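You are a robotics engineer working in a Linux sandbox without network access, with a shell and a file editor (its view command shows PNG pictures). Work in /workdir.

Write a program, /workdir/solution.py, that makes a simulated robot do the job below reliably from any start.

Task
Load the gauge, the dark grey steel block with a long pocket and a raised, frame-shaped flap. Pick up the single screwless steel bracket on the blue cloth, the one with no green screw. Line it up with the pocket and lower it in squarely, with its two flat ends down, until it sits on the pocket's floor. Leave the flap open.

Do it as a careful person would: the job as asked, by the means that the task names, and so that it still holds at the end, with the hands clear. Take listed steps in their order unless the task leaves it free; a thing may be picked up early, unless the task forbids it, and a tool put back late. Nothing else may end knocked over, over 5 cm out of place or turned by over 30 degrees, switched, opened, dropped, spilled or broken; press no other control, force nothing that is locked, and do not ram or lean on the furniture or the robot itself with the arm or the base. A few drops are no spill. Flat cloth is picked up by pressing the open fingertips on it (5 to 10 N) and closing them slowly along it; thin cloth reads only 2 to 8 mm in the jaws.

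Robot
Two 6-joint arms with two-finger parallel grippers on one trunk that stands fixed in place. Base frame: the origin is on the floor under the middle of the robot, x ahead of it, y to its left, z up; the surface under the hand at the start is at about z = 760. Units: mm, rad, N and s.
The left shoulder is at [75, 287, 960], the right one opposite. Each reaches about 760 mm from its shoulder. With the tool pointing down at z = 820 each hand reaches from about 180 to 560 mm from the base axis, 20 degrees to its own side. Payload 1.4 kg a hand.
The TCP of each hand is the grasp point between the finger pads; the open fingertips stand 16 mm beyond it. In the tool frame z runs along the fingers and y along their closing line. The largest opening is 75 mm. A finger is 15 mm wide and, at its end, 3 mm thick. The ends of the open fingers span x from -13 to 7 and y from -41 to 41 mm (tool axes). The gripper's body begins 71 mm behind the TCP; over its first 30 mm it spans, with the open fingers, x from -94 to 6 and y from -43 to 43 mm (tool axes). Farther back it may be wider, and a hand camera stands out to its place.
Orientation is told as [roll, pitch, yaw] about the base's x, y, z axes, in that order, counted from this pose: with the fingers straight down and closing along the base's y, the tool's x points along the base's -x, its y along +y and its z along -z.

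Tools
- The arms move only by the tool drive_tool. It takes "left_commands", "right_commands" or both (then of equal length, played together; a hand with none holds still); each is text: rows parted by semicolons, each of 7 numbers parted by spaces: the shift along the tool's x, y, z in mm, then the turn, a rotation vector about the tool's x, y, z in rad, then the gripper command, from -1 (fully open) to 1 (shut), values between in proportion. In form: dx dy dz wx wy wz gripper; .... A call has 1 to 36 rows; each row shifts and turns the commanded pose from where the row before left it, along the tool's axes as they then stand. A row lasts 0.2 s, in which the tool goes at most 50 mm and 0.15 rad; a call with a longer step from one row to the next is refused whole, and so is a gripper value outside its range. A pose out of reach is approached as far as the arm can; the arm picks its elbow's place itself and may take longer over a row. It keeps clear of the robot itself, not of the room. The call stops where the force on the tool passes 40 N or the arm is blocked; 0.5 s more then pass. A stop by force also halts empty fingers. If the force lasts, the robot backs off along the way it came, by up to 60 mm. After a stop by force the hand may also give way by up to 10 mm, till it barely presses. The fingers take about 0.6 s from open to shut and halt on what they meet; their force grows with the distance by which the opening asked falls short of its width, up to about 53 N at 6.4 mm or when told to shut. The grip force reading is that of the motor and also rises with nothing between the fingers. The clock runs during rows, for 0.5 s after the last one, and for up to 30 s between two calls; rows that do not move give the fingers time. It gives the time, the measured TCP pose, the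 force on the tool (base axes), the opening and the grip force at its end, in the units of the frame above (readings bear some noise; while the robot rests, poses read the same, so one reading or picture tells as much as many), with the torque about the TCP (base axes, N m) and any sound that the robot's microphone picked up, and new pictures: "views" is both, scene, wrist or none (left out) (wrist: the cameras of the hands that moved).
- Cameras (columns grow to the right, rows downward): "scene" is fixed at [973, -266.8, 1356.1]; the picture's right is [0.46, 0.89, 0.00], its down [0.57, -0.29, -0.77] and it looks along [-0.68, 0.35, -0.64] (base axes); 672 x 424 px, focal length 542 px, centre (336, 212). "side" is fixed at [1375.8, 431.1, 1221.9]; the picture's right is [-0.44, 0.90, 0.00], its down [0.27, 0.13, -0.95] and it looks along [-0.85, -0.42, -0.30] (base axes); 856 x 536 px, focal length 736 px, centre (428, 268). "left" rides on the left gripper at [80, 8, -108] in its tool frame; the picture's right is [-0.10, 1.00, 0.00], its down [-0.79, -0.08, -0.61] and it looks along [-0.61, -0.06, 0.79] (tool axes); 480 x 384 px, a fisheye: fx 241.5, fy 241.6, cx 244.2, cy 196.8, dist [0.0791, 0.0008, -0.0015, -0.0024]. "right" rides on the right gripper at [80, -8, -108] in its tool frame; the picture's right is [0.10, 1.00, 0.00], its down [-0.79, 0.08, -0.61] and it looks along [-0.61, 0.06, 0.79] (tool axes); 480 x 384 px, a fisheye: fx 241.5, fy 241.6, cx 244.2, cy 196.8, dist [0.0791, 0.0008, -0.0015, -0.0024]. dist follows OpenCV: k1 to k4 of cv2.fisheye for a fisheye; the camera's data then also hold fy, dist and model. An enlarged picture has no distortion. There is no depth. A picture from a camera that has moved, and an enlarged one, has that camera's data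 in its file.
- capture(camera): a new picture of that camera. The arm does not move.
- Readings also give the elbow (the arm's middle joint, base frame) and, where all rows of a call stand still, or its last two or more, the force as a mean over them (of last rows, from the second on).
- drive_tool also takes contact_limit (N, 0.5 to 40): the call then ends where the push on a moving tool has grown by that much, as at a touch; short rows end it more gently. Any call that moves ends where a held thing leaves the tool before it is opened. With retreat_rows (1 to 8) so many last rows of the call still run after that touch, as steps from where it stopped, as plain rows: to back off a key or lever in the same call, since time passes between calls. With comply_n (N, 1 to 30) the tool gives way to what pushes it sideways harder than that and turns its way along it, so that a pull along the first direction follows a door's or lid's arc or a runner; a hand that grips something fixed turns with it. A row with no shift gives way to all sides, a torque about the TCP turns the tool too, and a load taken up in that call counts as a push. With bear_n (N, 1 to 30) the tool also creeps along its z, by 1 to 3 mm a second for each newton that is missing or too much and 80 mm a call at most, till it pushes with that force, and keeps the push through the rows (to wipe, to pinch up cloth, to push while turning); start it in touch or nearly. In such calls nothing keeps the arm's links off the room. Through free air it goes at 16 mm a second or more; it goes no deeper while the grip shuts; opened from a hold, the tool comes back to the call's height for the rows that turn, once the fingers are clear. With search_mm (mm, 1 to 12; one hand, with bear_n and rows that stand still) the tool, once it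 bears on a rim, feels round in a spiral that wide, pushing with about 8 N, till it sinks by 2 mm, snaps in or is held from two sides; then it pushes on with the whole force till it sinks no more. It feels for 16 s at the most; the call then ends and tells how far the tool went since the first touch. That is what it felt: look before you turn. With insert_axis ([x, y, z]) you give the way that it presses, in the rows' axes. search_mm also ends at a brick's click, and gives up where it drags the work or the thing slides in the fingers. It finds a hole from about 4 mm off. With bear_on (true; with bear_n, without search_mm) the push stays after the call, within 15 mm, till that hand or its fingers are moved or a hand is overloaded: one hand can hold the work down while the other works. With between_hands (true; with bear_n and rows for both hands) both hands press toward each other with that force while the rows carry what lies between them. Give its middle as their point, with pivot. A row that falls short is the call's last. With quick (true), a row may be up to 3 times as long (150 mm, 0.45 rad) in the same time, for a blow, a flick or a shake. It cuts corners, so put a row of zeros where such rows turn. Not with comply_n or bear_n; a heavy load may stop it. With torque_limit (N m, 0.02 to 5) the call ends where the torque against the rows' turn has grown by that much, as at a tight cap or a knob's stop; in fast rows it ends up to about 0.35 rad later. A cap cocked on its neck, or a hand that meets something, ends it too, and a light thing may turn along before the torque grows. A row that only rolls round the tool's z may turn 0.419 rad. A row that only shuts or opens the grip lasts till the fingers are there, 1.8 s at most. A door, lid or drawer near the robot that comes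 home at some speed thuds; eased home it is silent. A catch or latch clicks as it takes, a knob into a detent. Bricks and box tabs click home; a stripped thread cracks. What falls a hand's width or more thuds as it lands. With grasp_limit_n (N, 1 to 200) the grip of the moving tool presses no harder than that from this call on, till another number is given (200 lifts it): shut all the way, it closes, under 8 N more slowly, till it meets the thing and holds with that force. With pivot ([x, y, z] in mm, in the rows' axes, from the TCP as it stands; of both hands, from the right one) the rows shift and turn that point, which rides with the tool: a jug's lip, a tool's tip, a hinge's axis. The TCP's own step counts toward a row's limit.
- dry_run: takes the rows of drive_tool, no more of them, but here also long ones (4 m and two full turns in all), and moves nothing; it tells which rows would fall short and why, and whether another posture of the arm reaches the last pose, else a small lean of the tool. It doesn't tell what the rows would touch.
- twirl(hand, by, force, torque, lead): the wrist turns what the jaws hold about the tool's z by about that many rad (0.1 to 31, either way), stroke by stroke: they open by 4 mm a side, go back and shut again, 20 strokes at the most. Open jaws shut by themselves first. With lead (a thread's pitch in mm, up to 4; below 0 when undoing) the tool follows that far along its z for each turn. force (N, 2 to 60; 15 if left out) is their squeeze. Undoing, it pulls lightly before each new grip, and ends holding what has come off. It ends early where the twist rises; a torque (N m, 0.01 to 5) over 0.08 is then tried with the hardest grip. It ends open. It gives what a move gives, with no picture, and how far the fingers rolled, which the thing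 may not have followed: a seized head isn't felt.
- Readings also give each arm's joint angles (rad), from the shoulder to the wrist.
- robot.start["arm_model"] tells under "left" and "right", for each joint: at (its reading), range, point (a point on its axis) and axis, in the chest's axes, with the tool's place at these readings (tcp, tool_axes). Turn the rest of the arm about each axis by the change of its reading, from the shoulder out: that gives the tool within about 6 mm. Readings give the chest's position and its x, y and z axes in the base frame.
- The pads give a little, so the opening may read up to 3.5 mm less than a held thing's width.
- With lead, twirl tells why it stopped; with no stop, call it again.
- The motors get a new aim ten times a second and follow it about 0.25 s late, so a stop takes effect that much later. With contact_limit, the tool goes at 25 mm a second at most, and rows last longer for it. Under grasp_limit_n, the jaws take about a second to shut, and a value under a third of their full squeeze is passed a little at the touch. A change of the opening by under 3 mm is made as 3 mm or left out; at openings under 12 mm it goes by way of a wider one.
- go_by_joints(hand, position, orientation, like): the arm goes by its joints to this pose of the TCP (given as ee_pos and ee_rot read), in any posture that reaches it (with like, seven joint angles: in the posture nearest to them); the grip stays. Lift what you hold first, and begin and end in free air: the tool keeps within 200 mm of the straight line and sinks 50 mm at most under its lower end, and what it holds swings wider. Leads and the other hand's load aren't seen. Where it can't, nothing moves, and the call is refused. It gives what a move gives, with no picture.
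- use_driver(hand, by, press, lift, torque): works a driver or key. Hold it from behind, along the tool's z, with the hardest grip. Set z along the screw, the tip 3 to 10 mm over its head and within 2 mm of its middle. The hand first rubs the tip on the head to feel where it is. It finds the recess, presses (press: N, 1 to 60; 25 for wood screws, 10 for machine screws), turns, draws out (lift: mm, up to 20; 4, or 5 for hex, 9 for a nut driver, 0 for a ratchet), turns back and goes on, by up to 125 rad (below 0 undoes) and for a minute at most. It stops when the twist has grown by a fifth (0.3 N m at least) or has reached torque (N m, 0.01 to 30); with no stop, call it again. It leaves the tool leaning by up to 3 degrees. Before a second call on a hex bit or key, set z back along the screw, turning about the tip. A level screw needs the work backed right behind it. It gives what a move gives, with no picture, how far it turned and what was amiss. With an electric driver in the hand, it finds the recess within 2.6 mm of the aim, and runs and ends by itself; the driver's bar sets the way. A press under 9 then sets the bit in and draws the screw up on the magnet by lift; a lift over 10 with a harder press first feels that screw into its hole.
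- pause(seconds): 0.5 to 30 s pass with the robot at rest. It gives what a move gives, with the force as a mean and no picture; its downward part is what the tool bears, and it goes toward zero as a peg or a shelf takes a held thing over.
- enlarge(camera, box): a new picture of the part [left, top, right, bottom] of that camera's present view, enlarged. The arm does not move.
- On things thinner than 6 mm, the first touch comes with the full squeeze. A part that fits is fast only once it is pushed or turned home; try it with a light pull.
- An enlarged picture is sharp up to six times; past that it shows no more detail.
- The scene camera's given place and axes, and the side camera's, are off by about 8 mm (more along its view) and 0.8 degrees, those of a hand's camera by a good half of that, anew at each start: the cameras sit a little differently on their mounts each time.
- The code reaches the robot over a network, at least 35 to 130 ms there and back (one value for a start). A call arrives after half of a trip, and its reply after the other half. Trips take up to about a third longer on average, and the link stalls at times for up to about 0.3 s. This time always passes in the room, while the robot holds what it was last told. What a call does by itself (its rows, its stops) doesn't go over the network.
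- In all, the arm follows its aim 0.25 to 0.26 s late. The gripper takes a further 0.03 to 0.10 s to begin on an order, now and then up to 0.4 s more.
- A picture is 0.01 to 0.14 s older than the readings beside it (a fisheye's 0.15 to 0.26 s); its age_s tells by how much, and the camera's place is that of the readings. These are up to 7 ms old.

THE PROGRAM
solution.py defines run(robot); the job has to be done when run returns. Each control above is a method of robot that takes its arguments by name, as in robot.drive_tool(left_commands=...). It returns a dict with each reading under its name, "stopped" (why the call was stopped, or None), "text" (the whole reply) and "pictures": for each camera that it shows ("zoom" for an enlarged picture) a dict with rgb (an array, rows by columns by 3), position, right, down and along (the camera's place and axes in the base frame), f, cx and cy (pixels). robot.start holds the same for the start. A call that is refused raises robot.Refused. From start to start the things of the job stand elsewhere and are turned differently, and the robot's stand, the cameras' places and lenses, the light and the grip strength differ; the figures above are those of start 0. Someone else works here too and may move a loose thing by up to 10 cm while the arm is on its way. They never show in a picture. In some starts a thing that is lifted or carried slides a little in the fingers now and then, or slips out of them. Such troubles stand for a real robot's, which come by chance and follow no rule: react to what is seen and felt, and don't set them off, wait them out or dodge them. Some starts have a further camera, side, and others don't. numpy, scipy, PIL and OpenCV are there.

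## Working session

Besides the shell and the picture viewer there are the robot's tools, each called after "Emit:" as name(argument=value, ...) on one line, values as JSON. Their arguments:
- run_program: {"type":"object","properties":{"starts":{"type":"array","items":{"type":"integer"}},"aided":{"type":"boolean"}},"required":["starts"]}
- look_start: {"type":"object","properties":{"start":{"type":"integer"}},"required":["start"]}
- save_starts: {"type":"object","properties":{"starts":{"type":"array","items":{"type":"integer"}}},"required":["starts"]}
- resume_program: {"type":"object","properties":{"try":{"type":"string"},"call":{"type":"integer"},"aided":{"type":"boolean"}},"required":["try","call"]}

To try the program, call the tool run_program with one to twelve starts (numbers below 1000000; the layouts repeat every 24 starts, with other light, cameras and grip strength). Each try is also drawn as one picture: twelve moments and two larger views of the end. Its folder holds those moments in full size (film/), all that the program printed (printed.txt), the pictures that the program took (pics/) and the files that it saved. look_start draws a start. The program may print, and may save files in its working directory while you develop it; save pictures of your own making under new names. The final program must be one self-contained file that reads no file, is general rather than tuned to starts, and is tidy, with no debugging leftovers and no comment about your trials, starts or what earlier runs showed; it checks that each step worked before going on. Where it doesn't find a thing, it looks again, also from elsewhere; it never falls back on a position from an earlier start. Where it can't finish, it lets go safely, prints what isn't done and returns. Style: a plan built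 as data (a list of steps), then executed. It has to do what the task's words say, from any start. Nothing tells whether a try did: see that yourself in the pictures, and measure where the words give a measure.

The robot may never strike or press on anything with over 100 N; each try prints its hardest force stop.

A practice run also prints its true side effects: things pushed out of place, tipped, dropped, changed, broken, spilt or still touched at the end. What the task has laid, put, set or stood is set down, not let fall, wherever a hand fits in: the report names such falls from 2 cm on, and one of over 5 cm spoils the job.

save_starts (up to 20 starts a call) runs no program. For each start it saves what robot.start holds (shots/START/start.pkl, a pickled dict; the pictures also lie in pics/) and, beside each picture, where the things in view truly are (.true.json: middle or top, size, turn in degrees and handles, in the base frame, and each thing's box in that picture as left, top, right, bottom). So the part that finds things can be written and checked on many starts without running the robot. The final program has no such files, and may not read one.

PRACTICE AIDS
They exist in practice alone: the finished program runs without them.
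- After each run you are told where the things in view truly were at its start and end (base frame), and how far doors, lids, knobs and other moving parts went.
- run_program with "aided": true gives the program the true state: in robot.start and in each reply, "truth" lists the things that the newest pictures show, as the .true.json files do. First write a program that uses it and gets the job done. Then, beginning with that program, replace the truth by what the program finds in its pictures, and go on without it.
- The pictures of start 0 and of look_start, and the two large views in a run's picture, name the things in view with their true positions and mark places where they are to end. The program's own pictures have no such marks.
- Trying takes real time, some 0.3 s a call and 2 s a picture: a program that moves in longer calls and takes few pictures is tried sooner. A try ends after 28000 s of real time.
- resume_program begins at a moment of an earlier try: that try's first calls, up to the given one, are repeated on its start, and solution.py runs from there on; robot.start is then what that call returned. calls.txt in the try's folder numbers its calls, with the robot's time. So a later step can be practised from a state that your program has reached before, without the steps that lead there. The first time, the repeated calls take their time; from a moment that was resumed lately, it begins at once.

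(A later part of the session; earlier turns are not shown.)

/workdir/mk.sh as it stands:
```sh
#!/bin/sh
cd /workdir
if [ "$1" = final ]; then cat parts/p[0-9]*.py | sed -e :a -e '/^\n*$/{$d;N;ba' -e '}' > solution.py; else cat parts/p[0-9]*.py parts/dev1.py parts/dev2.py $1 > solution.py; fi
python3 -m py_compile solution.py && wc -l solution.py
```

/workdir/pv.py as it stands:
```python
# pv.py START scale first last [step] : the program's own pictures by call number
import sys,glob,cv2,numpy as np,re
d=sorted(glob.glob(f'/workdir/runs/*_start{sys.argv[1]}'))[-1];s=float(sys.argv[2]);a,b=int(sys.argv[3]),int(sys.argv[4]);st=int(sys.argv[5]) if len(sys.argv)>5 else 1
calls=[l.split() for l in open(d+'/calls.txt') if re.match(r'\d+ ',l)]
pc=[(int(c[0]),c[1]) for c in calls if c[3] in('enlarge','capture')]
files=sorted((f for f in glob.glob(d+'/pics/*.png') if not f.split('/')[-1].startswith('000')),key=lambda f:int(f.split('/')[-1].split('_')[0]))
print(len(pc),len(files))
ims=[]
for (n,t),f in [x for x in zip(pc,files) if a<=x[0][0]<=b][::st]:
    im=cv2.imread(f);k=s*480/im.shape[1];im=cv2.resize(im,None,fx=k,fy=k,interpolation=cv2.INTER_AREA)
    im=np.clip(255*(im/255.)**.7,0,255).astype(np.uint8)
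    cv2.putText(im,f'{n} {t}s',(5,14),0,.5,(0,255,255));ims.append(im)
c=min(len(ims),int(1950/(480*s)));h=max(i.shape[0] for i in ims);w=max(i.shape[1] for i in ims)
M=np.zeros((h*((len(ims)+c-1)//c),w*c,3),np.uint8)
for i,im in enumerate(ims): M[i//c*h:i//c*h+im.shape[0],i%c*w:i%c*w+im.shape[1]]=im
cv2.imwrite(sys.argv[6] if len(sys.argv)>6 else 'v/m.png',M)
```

View /workdir/v/m.png

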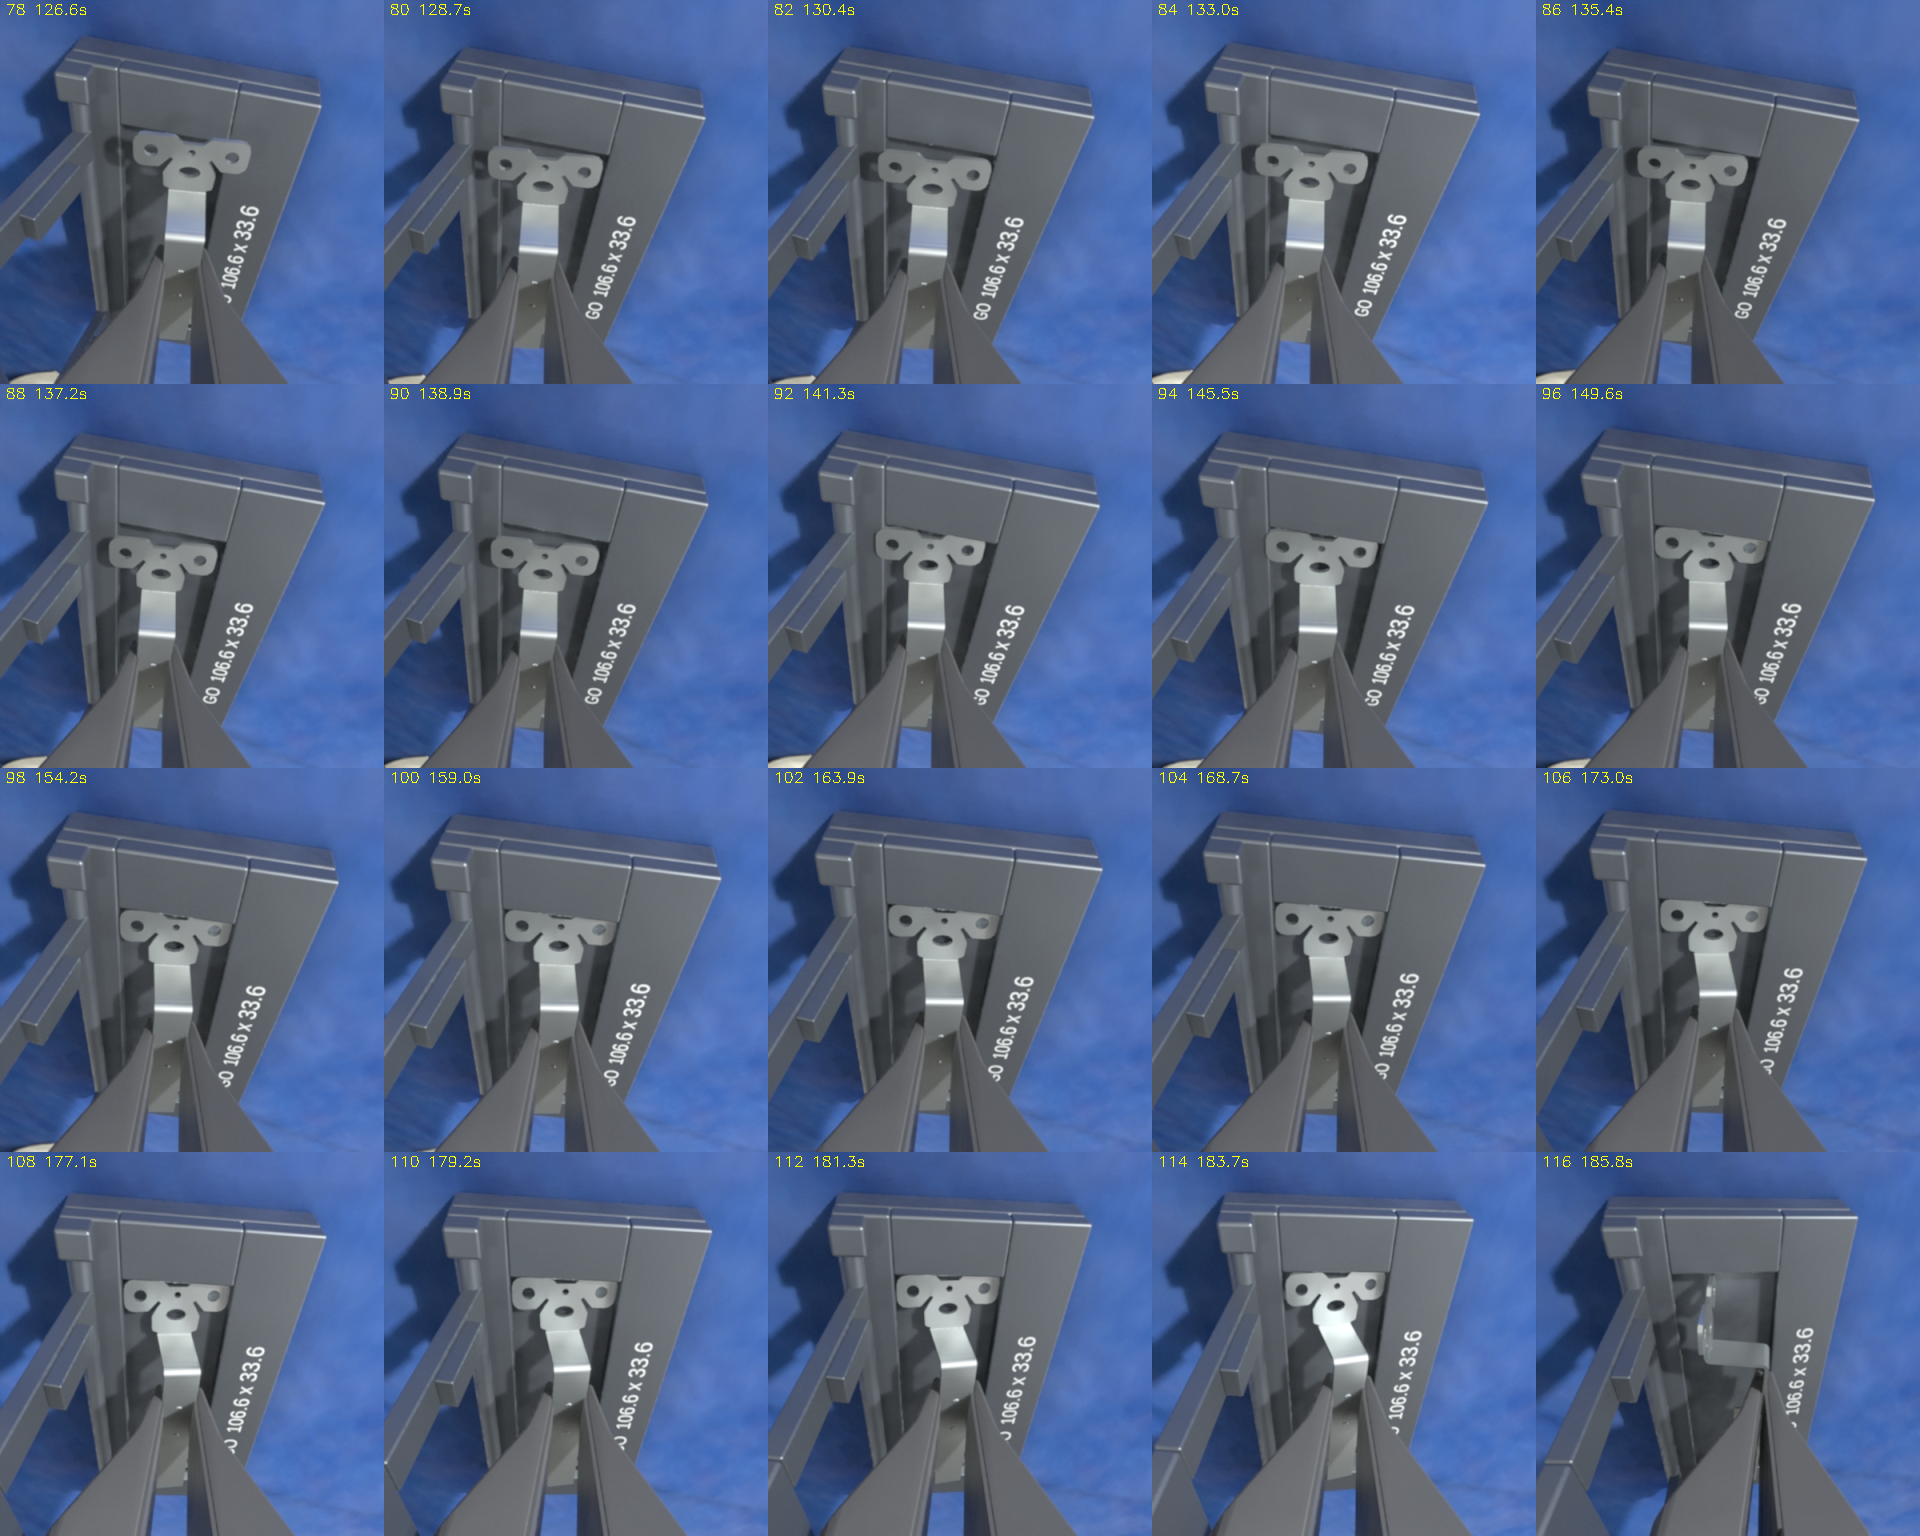

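```bash
cd /workdir && for s in 147 150 152 155; do echo == $s; head -150 runs/027_start$s/calls.txt | awk '{printf "%s:%s%s ", $1,int($2),substr($4,1,1)}'; echo; done; python3 pv.py 152 0.65 34 100
```

```text
== 147
1:0c 2:1e 3:2e 4:3c 5:3e 6:4c 7:9d 8:13d 9:13e 10:13e 11:13e 12:19d 13:25d 14:25e 15:25e 16:26e 17:33e 18:36d 19:37d 20:37e 21:39d 22:40d 23:41d 24:42d 25:42e 26:44d 27:45d 28:46d 29:46e 30:47d 31:48d 32:50d 33:50e 34:53d 35:54d 36:55d 37:56d 38:57d 39:58d 40:59d 41:60d 42:61d 43:62d 44:63d 45:64d 46:66d 47:68d 48:71d 49:76d 50:81d 51:81e 52:83e 53:86d 54:87d 55:87e 56:89d 57:90d 58:90e 59:92d 60:93d 61:94d 62:95d 63:95e 64:97d 65:99d 66:99e 67:99c 68:100e 69:101e 70:110d 71:115d 72:117d 73:119d 74:119e 75:120e 76:126d 77:126e 78:128d 79:128e 80:130d 81:130e 82:132d 83:132e 84:134d 85:135e 86:137d 87:137e 88:139d 89:139e 90:140d 91:140e 92:142d 93:142e 94:144d 95:144e 96:146d 97:146e 98:150d 99:150e 100:153d 101:154e 102:157d 103:157e 104:161d 105:161e 106:165d 107:165e 108:169d 109:169e 110:173d 111:173e 112:178d 113:178e 114:182d 115:182e 116:184d 117:184e 118:186d 119:186e 120:188d 121:188e 122:190d 123:190e 124:192d 125:192e 126:194d 127:194e 128:196d 129:196e 130:198d 131:198e 132:200d 133:200e 134:204d 135:204c 136:205e 137:206e 138:207e 139:208e 140:210c 141:215d 142:217d 143:218d 144:219d 145:220d 146:221d 147:222d 148:223d 149:224d 150:225d 
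== 150
1:0c 2:1e 3:2c 4:2e 5:3c 6:8d 7:10d 8:10e 9:11e 10:11e 11:17d 12:21d 13:21e 14:22e 15:22e 16:23e 17:25d 18:26d 19:27e 20:28d 21:29d 22:29e 23:31d 24:32d 25:33d 26:34d 27:35d 28:36d 29:37d 30:38d 31:38e 32:39d 33:41d 34:43d 35:43e 36:46d 37:47d 38:48d 39:49d 40:51d 41:52d 42:53d 43:54d 44:55d 45:56d 46:57d 47:58d 48:60d 49:63d 50:67d 51:73d 52:73e 53:75e 54:77d 55:78d 56:79d 57:79e 58:81d 59:82d 60:82e 61:84d 62:85d 63:86d 64:86e 65:88d 66:89d 67:90d 68:91d 69:92d 70:94d 71:94e 72:94c 73:95e 74:103d 75:104d 76:106d 77:106c 78:107e 79:109d 80:109e 81:111e 82:128c 83:128e 84:129e 85:129e 86:130e 87:131e 88:131e 89:131e 90:132e 91:132c 92:133e 93:134e 94:134e 95:135e 96:136e 97:136e 98:137e 99:137e 100:137c 101:140e 102:140e 103:141c 104:142e 105:143e 106:143e 107:144e 108:145e 109:145e 110:146e 111:146e 112:151d 113:151c 114:152e 115:152e 116:153e 117:153e 118:154e 119:154e 120:155e 121:155e 122:155c 123:157e 124:157e 125:158e 126:158e 127:160e 128:160e 129:160e 130:161e 131:165d 132:165c 133:166e 134:166e 135:167e 136:168e 137:169e 138:169e 139:169e 140:174d 141:178d 142:178c 143:179e 144:179e 145:180e 146:181e 147:182e 148:182e 149:182e 150:183e 
== 152
1:0c 2:1e 3:2e 4:3c 5:4e 6:9d 7:11d 8:11e 9:11e 10:12e 11:21d 12:21e 13:22e 14:27d 15:28d 16:28e 17:31d 18:32d 19:32e 20:34d 21:35d 22:36d 23:36e 24:38d 25:40d 26:40e 27:40c 28:41e 29:42e 30:51d 31:59d 32:63d 33:65d 34:67d 35:67e 36:67e 37:80d 38:80e 39:82d 40:82e 41:83d 42:83e 43:85d 44:85e 45:87d 46:87e 47:89d 48:89e 49:90d 50:90e 51:92d 52:92e 53:96d 54:96e 55:100d 56:100e 57:104d 58:104e 59:108d 60:108e 61:112d 62:112e 63:116d 64:116e 65:117d 66:117e 67:119d 68:119e 69:121d 70:121e 71:123d 72:123e 73:125d 74:125e 75:126d 76:127e 77:128d 78:128e 79:132d 80:133d 81:136d 82:136c 83:137e 84:138e 85:140d 86:140e 87:141e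 88:156c 89:156e 90:157e 91:157e 92:157e 93:158e 94:159e 95:159e 96:159e 97:159c 98:161e 99:161e 100:162e 101:162e 102:163e 103:164e 104:164e 105:164e 106:165c 107:166e 108:167e 109:168e 110:168c 111:169e 112:170e 113:170e 114:170e 115:172e 116:172e 117:172e 118:173e 119:177d 120:177c 121:178e 122:178e 123:179e 124:179e 125:180e 126:180e 127:180e 128:181e 129:181c 130:182e 131:183e 132:183e 133:183e 134:185e 135:185e 136:186e 137:186e 138:190d 139:190c 140:191e 141:191e 142:192e 143:192e 144:193e 145:194e 146:194e 147:194e 148:198d 149:202d 150:202e 
== 155
1:0c 2:1e 3:2c 4:3e 5:4c 6:8d 7:12d 8:13e 9:13e 10:13e 11:19d 12:25d 13:25e 14:25e 15:25e 16:28d 17:29d 18:29e 19:30d 20:32d 21:32e 22:33d 23:34d 24:35d 25:36d 26:37d 27:38d 28:39d 29:40d 30:41d 31:41e 32:42d 33:43d 34:44d 35:45d 36:47d 37:48d 38:48e 39:55d 40:57d 41:58d 42:59d 43:60d 44:61d 45:62d 46:63d 47:64d 48:65d 49:66d 50:67d 51:68d 52:72d 53:77d 54:82d 55:82e 56:83e 57:86d 58:87d 59:87e 60:89d 61:89d 62:90e 63:91d 64:92d 65:93d 66:93e 67:94d 68:95d 69:96d 70:97d 71:98d 72:99d 73:100d 74:101d 75:102d 76:104d 77:104e 78:104c 79:106e 80:114d 81:116d 82:117d 83:117e 84:117e 85:124d 86:124e 87:129d 88:129e 89:134d 90:134e 91:136d 92:136e 93:140d 94:140e 95:145d 96:145e 97:150d 98:150e 99:155d 100:155e 101:159d 102:159e 103:165d 104:165e 105:169d 106:170e 107:176d 108:177e 109:183d 110:183e 111:191d 112:191e 113:198d 114:198e 115:204d 116:204e 117:212d 118:212e 119:219d 120:219e 121:224d 122:224e 123:226d 124:226e 125:228d 126:228e 127:233d 128:233e 129:235d 130:235e 131:237d 132:237e 133:239d 134:239e 135:242d 136:244d 137:244e 138:247d 139:247e 140:248d 141:248e 142:250d 143:250e 144:252d 145:252e 146:253d 147:253e 148:255d 149:255e 150:256d 
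714 714
```

View /workdir/v/m.png

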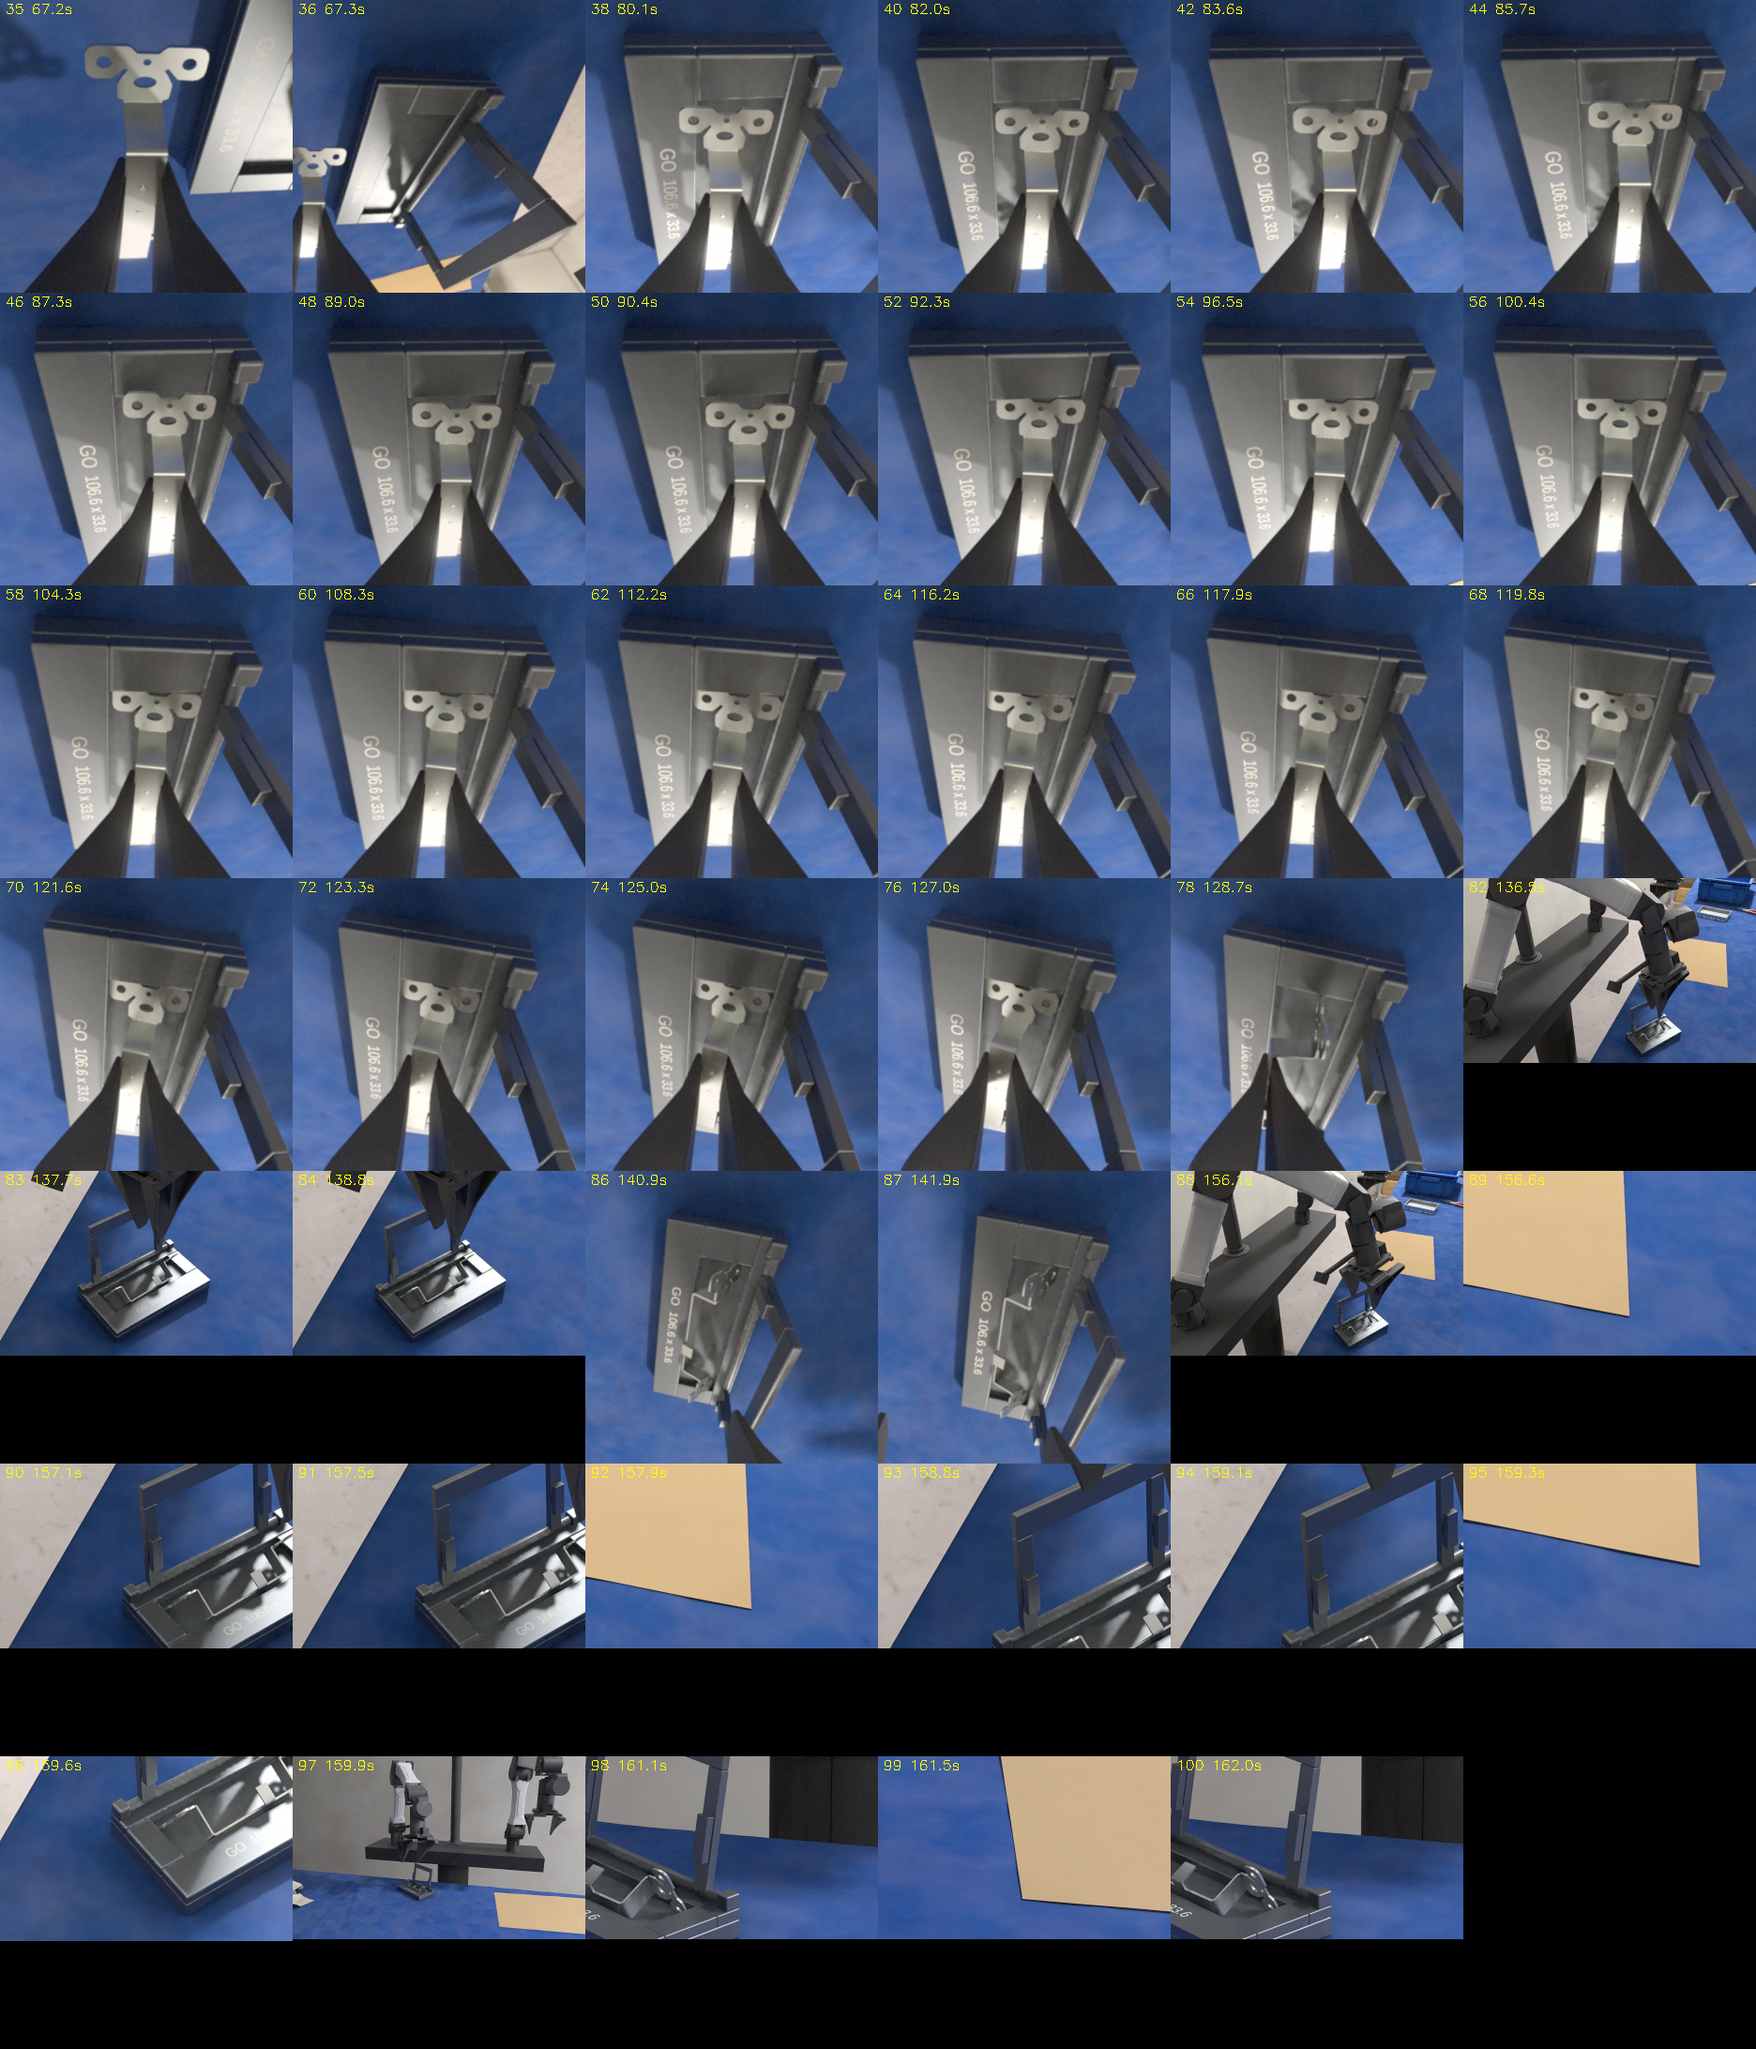

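```bash
cd /workdir && cat > parts/x8.py <<'E'

ATTEMPTS = 2
E
./mk.sh parts/x8.py; python3 pv.py 155 0.65 77 150
```

```text
1727 solution.py
366 366
```

View /workdir/v/m.png

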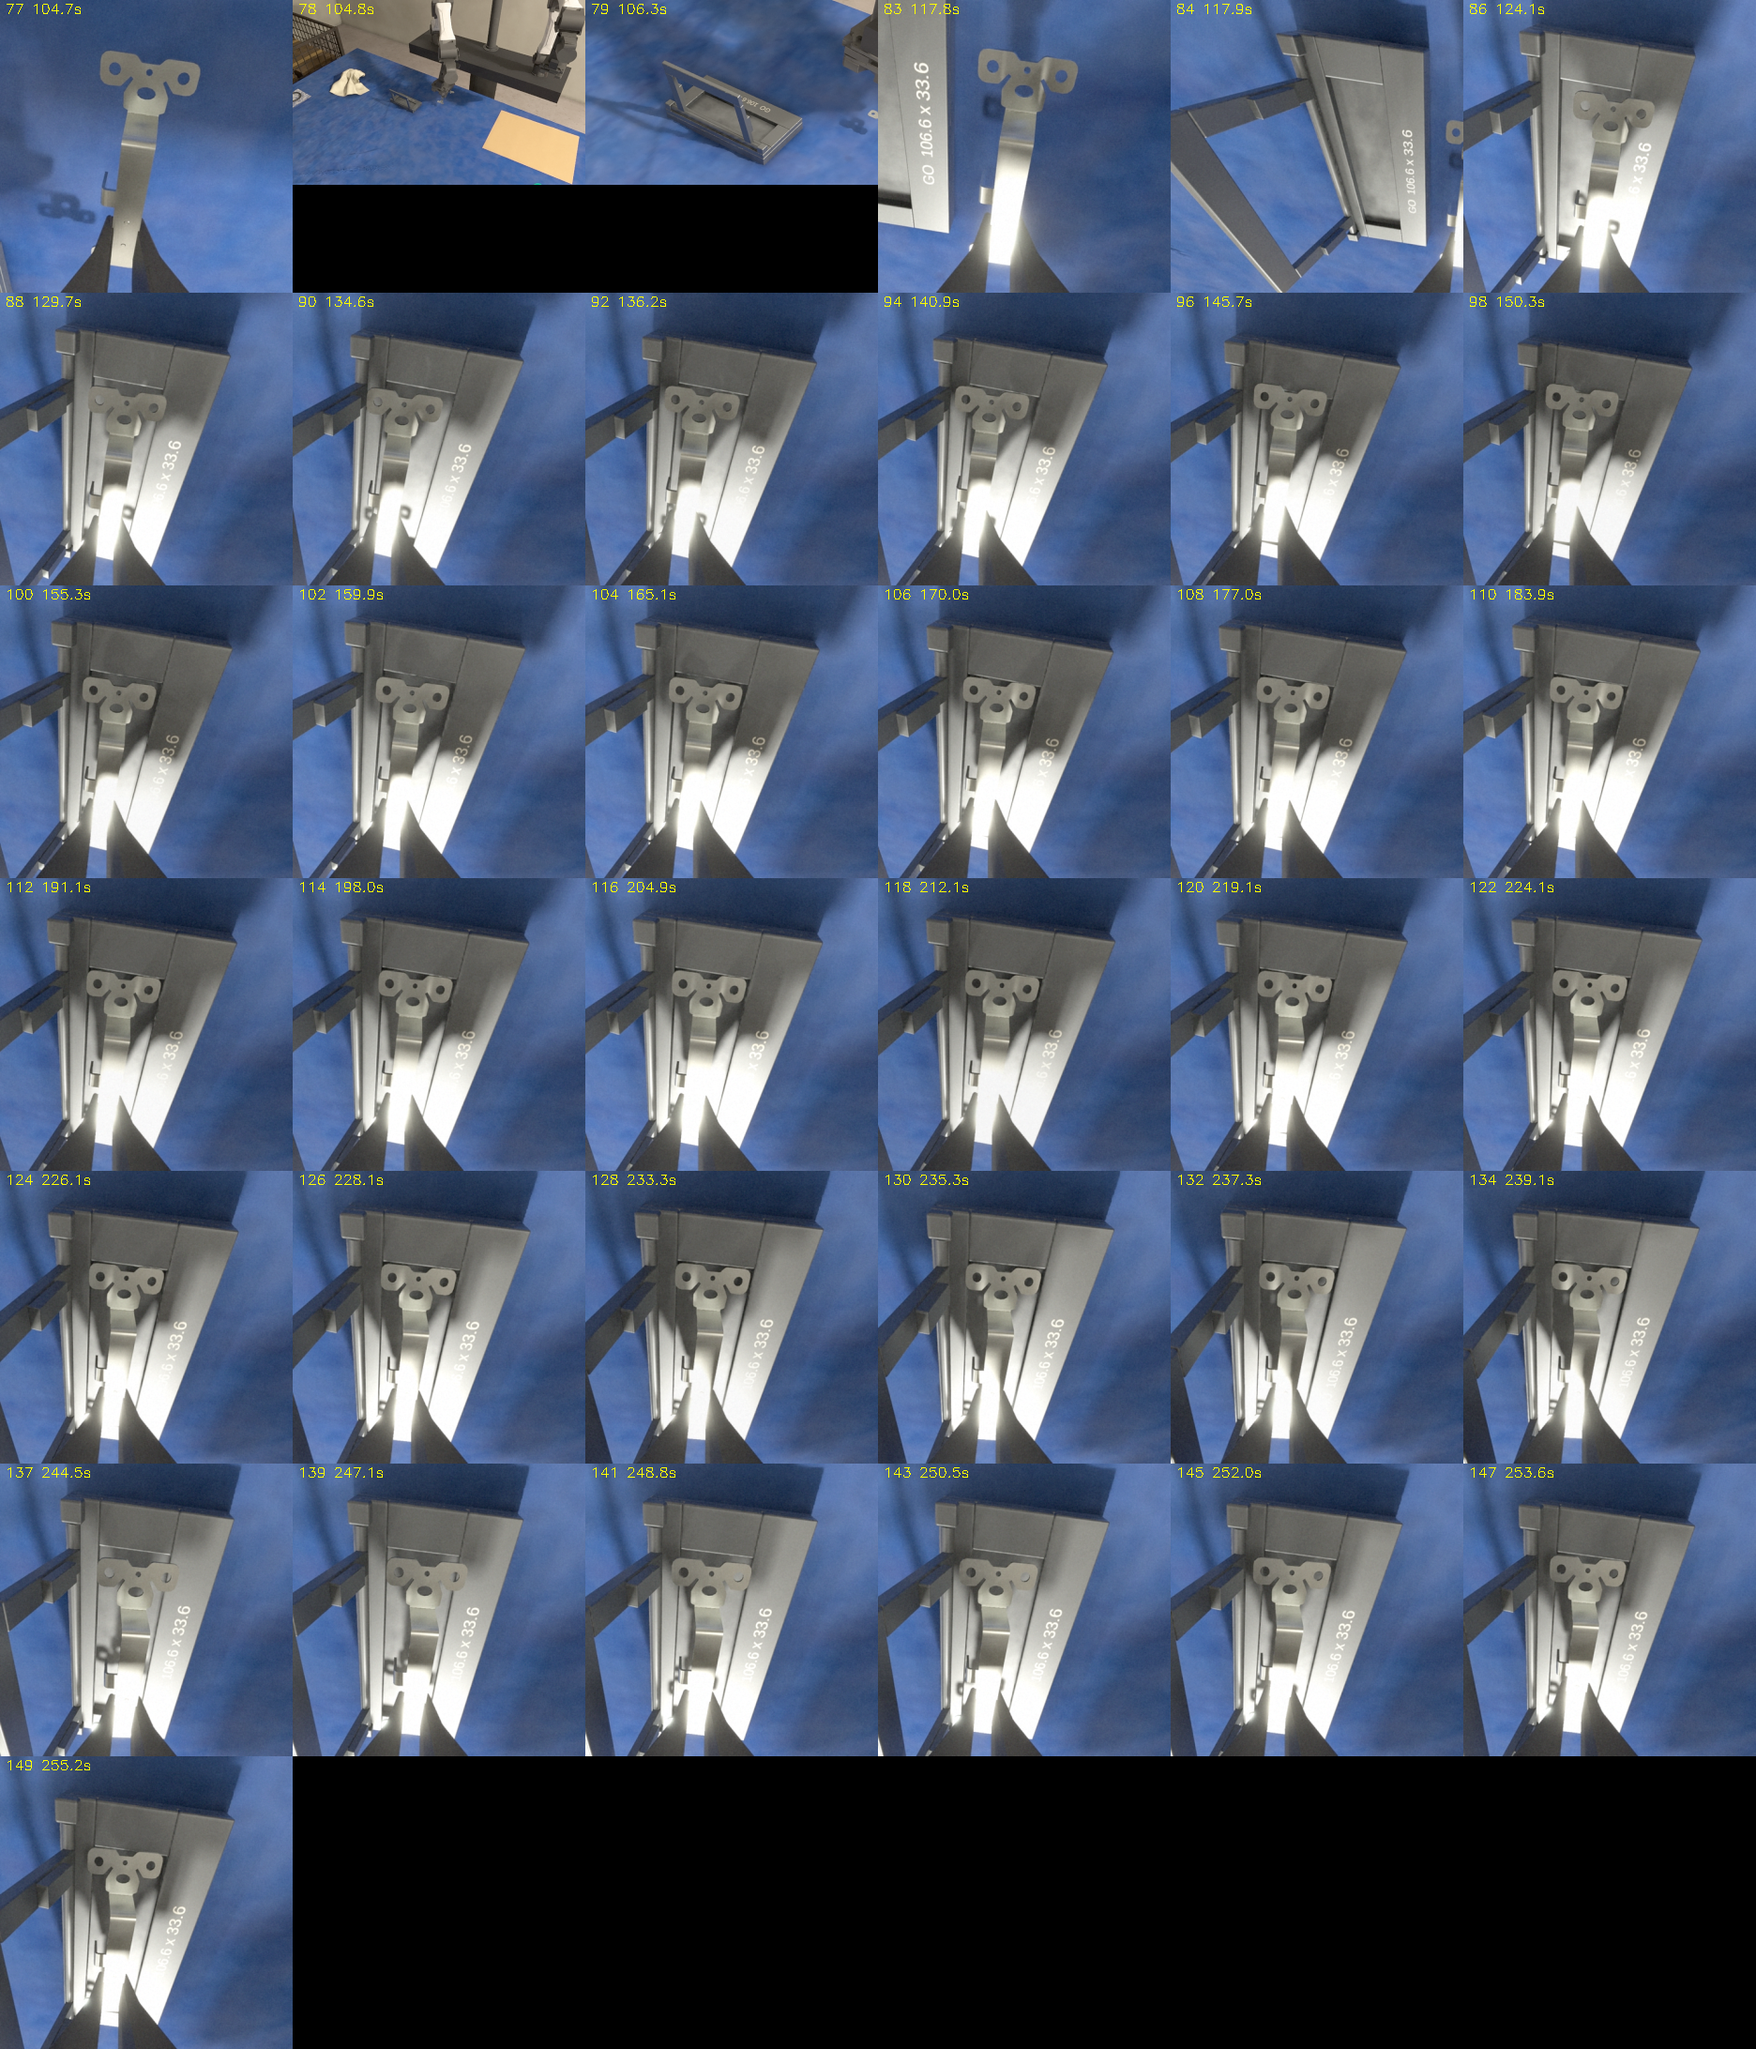

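Emit:
run_program(starts=[146,147,150,152,155], aided=true)

```text
start 146: the program ran to its end; ended at 170 s after 108 calls; force stops 0; side effects: none; picture: runs/028_start146/film.png
truly, at the start (base frame, mm): screwless steel bracket middle [583.0, 50.0, 770.0], turned -78.0 degrees; pocket of the gauge top [507.0, -241.0, 769.0], turned 138.0 degrees; flap of the gauge middle [484.0, -266.0, 821.0], turned to 100.0 degrees (shut 0.0, open 100.0); brown liner paper middle [470.0, 400.0, 760.0], its own corners [[607.0, 239.0, 760.0], [583.0, 578.0, 760.0], [333.0, 561.0, 760.0], [357.0, 222.0, 760.0]], 100% lying open; steel pocket gauge middle [510.0, -238.0, 772.0], turned 138.0 degrees
truly, at the end (base frame, mm): screwless steel bracket middle [506.0, -241.0, 780.0], turned -41.0 degrees; pocket of the gauge top [506.0, -242.0, 769.0], turned 139.0 degrees; flap of the gauge middle [484.0, -267.0, 821.0], turned to 100.0 degrees (shut 0.0, open 100.0); brown liner paper middle [470.0, 400.0, 760.0], its own corners [[607.0, 239.0, 760.0], [583.0, 578.0, 760.0], [333.0, 561.0, 760.0], [357.0, 222.0, 760.0]], 100% lying open; steel pocket gauge middle [509.0, -239.0, 772.0], turned 139.0 degrees; cream rag middle [590.0, -543.0, 777.0], its own corners [[583.0, -566.0, 761.0], [499.0, -557.0, 779.0], [583.0, -414.0, 761.0], [674.0, -553.0, 761.0]], 35% lying open
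truly, parts that move: flap of the gauge turns from 0 (shut) to 100 (open) degrees: 100 at the start, 100 to 100 on the way, 100 at the end

start 147: the program ran to its end; ended at 257 s after 179 calls; force stops 0; side effects: reject tipped; picture: runs/028_start147/film.png
truly, at the start (base frame, mm): screwless steel bracket middle [502.0, -68.0, 770.0], turned -115.0 degrees; pocket of the gauge top [480.0, -208.0, 769.0], turned 32.0 degrees; flap of the gauge middle [462.0, -179.0, 821.0], turned to 100.0 degrees (shut 0.0, open 100.0); steel pocket gauge middle [482.0, -211.0, 772.0], turned 32.0 degrees; brown liner paper middle [470.0, 350.0, 760.0], its own corners [[607.0, 189.0, 760.0], [583.0, 528.0, 760.0], [333.0, 511.0, 760.0], [357.0, 172.0, 760.0]], 100% lying open
truly, at the end (base frame, mm): screwless steel bracket middle [483.0, -213.0, 784.0], turned -151.0 degrees; pocket of the gauge top [480.0, -208.0, 769.0], turned 32.0 degrees; brown liner paper middle [470.0, 350.0, 760.0], its own corners [[607.0, 189.0, 760.0], [583.0, 528.0, 760.0], [333.0, 511.0, 760.0], [357.0, 172.0, 760.0]], 100% lying open; flap of the gauge middle [462.0, -179.0, 821.0], turned to 100.0 degrees (shut 0.0, open 100.0); steel pocket gauge middle [482.0, -211.0, 772.0], turned 32.0 degrees; cream rag middle [590.0, -593.0, 777.0], its own corners [[583.0, -616.0, 761.0], [499.0, -607.0, 779.0], [583.0, -464.0, 761.0], [674.0, -603.0, 761.0]], 35% lying open
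truly, parts that move: flap of the gauge turns from 0 (shut) to 100 (open) degrees: 100 at the start, 100 to 100 on the way, 100 at the end
Could not lower it to the pocket's floor: the bracket can't be made out over the gauge.
Could not pick up the bracket: the bracket is not where it was.
Not done: the bracket does not sit in the gauge's pocket.

start 150: the program ran to its end; ended at 154 s after 103 calls; force stops 0; side effects: none; picture: runs/028_start150/film.png
truly, at the start (base frame, mm): screwless steel bracket middle [430.0, 66.0, 770.0], turned 161.0 degrees; pocket of the gauge top [454.0, -38.0, 769.0], turned 19.0 degrees; flap of the gauge middle [443.0, -6.0, 821.0], turned to 100.0 degrees (shut 0.0, open 100.0); steel pocket gauge middle [455.0, -42.0, 772.0], turned 19.0 degrees; brown liner paper middle [470.0, 400.0, 760.0], its own corners [[606.0, 239.0, 760.0], [583.0, 579.0, 760.0], [333.0, 561.0, 760.0], [357.0, 222.0, 760.0]], 100% lying open
truly, at the end (base frame, mm): screwless steel bracket middle [454.0, -37.0, 780.0], turned -161.0 degrees; pocket of the gauge top [454.0, -38.0, 769.0], turned 19.0 degrees; brown liner paper middle [470.0, 400.0, 760.0], its own corners [[606.0, 239.0, 760.0], [583.0, 579.0, 760.0], [333.0, 561.0, 760.0], [357.0, 222.0, 760.0]], 100% lying open; cream rag middle [590.0, -543.0, 777.0], its own corners [[583.0, -566.0, 761.0], [499.0, -556.0, 779.0], [583.0, -413.0, 761.0], [674.0, -553.0, 761.0]], 35% lying open; flap of the gauge middle [443.0, -6.0, 821.0], turned to 100.0 degrees (shut 0.0, open 100.0); steel pocket gauge middle [455.0, -42.0, 772.0], turned 19.0 degrees
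truly, parts that move: flap of the gauge turns from 0 (shut) to 100 (open) degrees: 100 at the start, 100 to 100 on the way, 100 at the end

start 152: the program ran to its end; ended at 171 s after 91 calls; force stops 0; side effects: reject tipped; picture: runs/028_start152/film.png
truly, at the start (base frame, mm): screwless steel bracket middle [325.0, 100.0, 770.0], turned 90.0 degrees; pocket of the gauge top [424.0, -80.0, 769.0], turned 56.0 degrees; flap of the gauge middle [396.0, -61.0, 821.0], turned to 100.0 degrees (shut 0.0, open 100.0); steel pocket gauge middle [427.0, -82.0, 772.0], turned 56.0 degrees; brown liner paper middle [470.0, 400.0, 760.0], its own corners [[607.0, 239.0, 760.0], [583.0, 578.0, 760.0], [333.0, 561.0, 760.0], [357.0, 222.0, 760.0]], 100% lying open
truly, at the end (base frame, mm): screwless steel bracket middle [425.0, -80.0, 780.0], turned 55.0 degrees; pocket of the gauge top [424.0, -79.0, 769.0], turned 56.0 degrees; brown liner paper middle [470.0, 400.0, 760.0], its own corners [[607.0, 239.0, 760.0], [583.0, 578.0, 760.0], [333.0, 561.0, 760.0], [357.0, 222.0, 760.0]], 100% lying open; flap of the gauge middle [396.0, -60.0, 821.0], turned to 100.0 degrees (shut 0.0, open 100.0); steel pocket gauge middle [427.0, -81.0, 772.0], turned 56.0 degrees; cream rag middle [590.0, -543.0, 777.0], its own corners [[583.0, -566.0, 761.0], [499.0, -557.0, 779.0], [583.0, -414.0, 761.0], [674.0, -553.0, 761.0]], 35% lying open
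truly, parts that move: flap of the gauge turns from 0 (shut) to 100 (open) degrees: 100 at the start, 100 to 100 on the way, 100 at the end
Could not lower it to the pocket's floor: the bracket can't be made out over the gauge.
Could not make a plan: the bracket is out of reach.
Not done: the bracket does not sit in the gauge's pocket.

start 155: the program ran to its end; ended at 226 s after 120 calls; force stops 0; side effects: none; picture: runs/028_start155/film.png
truly, at the start (base frame, mm): screwless steel bracket middle [652.0, 79.0, 770.0], turned 177.0 degrees; pocket of the gauge top [516.0, -188.0, 769.0], turned -91.0 degrees; flap of the gauge middle [550.0, -188.0, 821.0], turned to 100.0 degrees (shut 0.0, open 100.0); steel pocket gauge middle [512.0, -188.0, 772.0], turned -91.0 degrees; brown liner paper middle [420.0, 400.0, 760.0], its own corners [[557.0, 239.0, 760.0], [533.0, 578.0, 760.0], [283.0, 561.0, 760.0], [307.0, 222.0, 760.0]], 100% lying open; cream rag middle [540.0, -543.0, 777.0], its own corners [[533.0, -566.0, 761.0], [449.0, -557.0, 779.0], [533.0, -414.0, 761.0], [624.0, -553.0, 761.0]], 35% lying open
truly, at the end (base frame, mm): screwless steel bracket middle [516.0, -188.0, 780.0], turned -91.0 degrees; pocket of the gauge top [516.0, -188.0, 769.0], turned -91.0 degrees; brown liner paper middle [420.0, 400.0, 760.0], its own corners [[557.0, 239.0, 760.0], [533.0, 578.0, 760.0], [283.0, 561.0, 760.0], [307.0, 222.0, 760.0]], 100% lying open; cream rag middle [540.0, -543.0, 777.0], its own corners [[533.0, -566.0, 761.0], [449.0, -557.0, 779.0], [533.0, -414.0, 761.0], [624.0, -553.0, 761.0]], 35% lying open; flap of the gauge middle [550.0, -188.0, 821.0], turned to 100.0 degrees (shut 0.0, open 100.0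); steel pocket gauge middle [512.0, -188.0, 772.0], turned -91.0 degrees
truly, parts that move: flap of the gauge turns from 0 (shut) to 100 (open) degrees: 100 at the start, 100 to 100 on the way, 100 at the end
```

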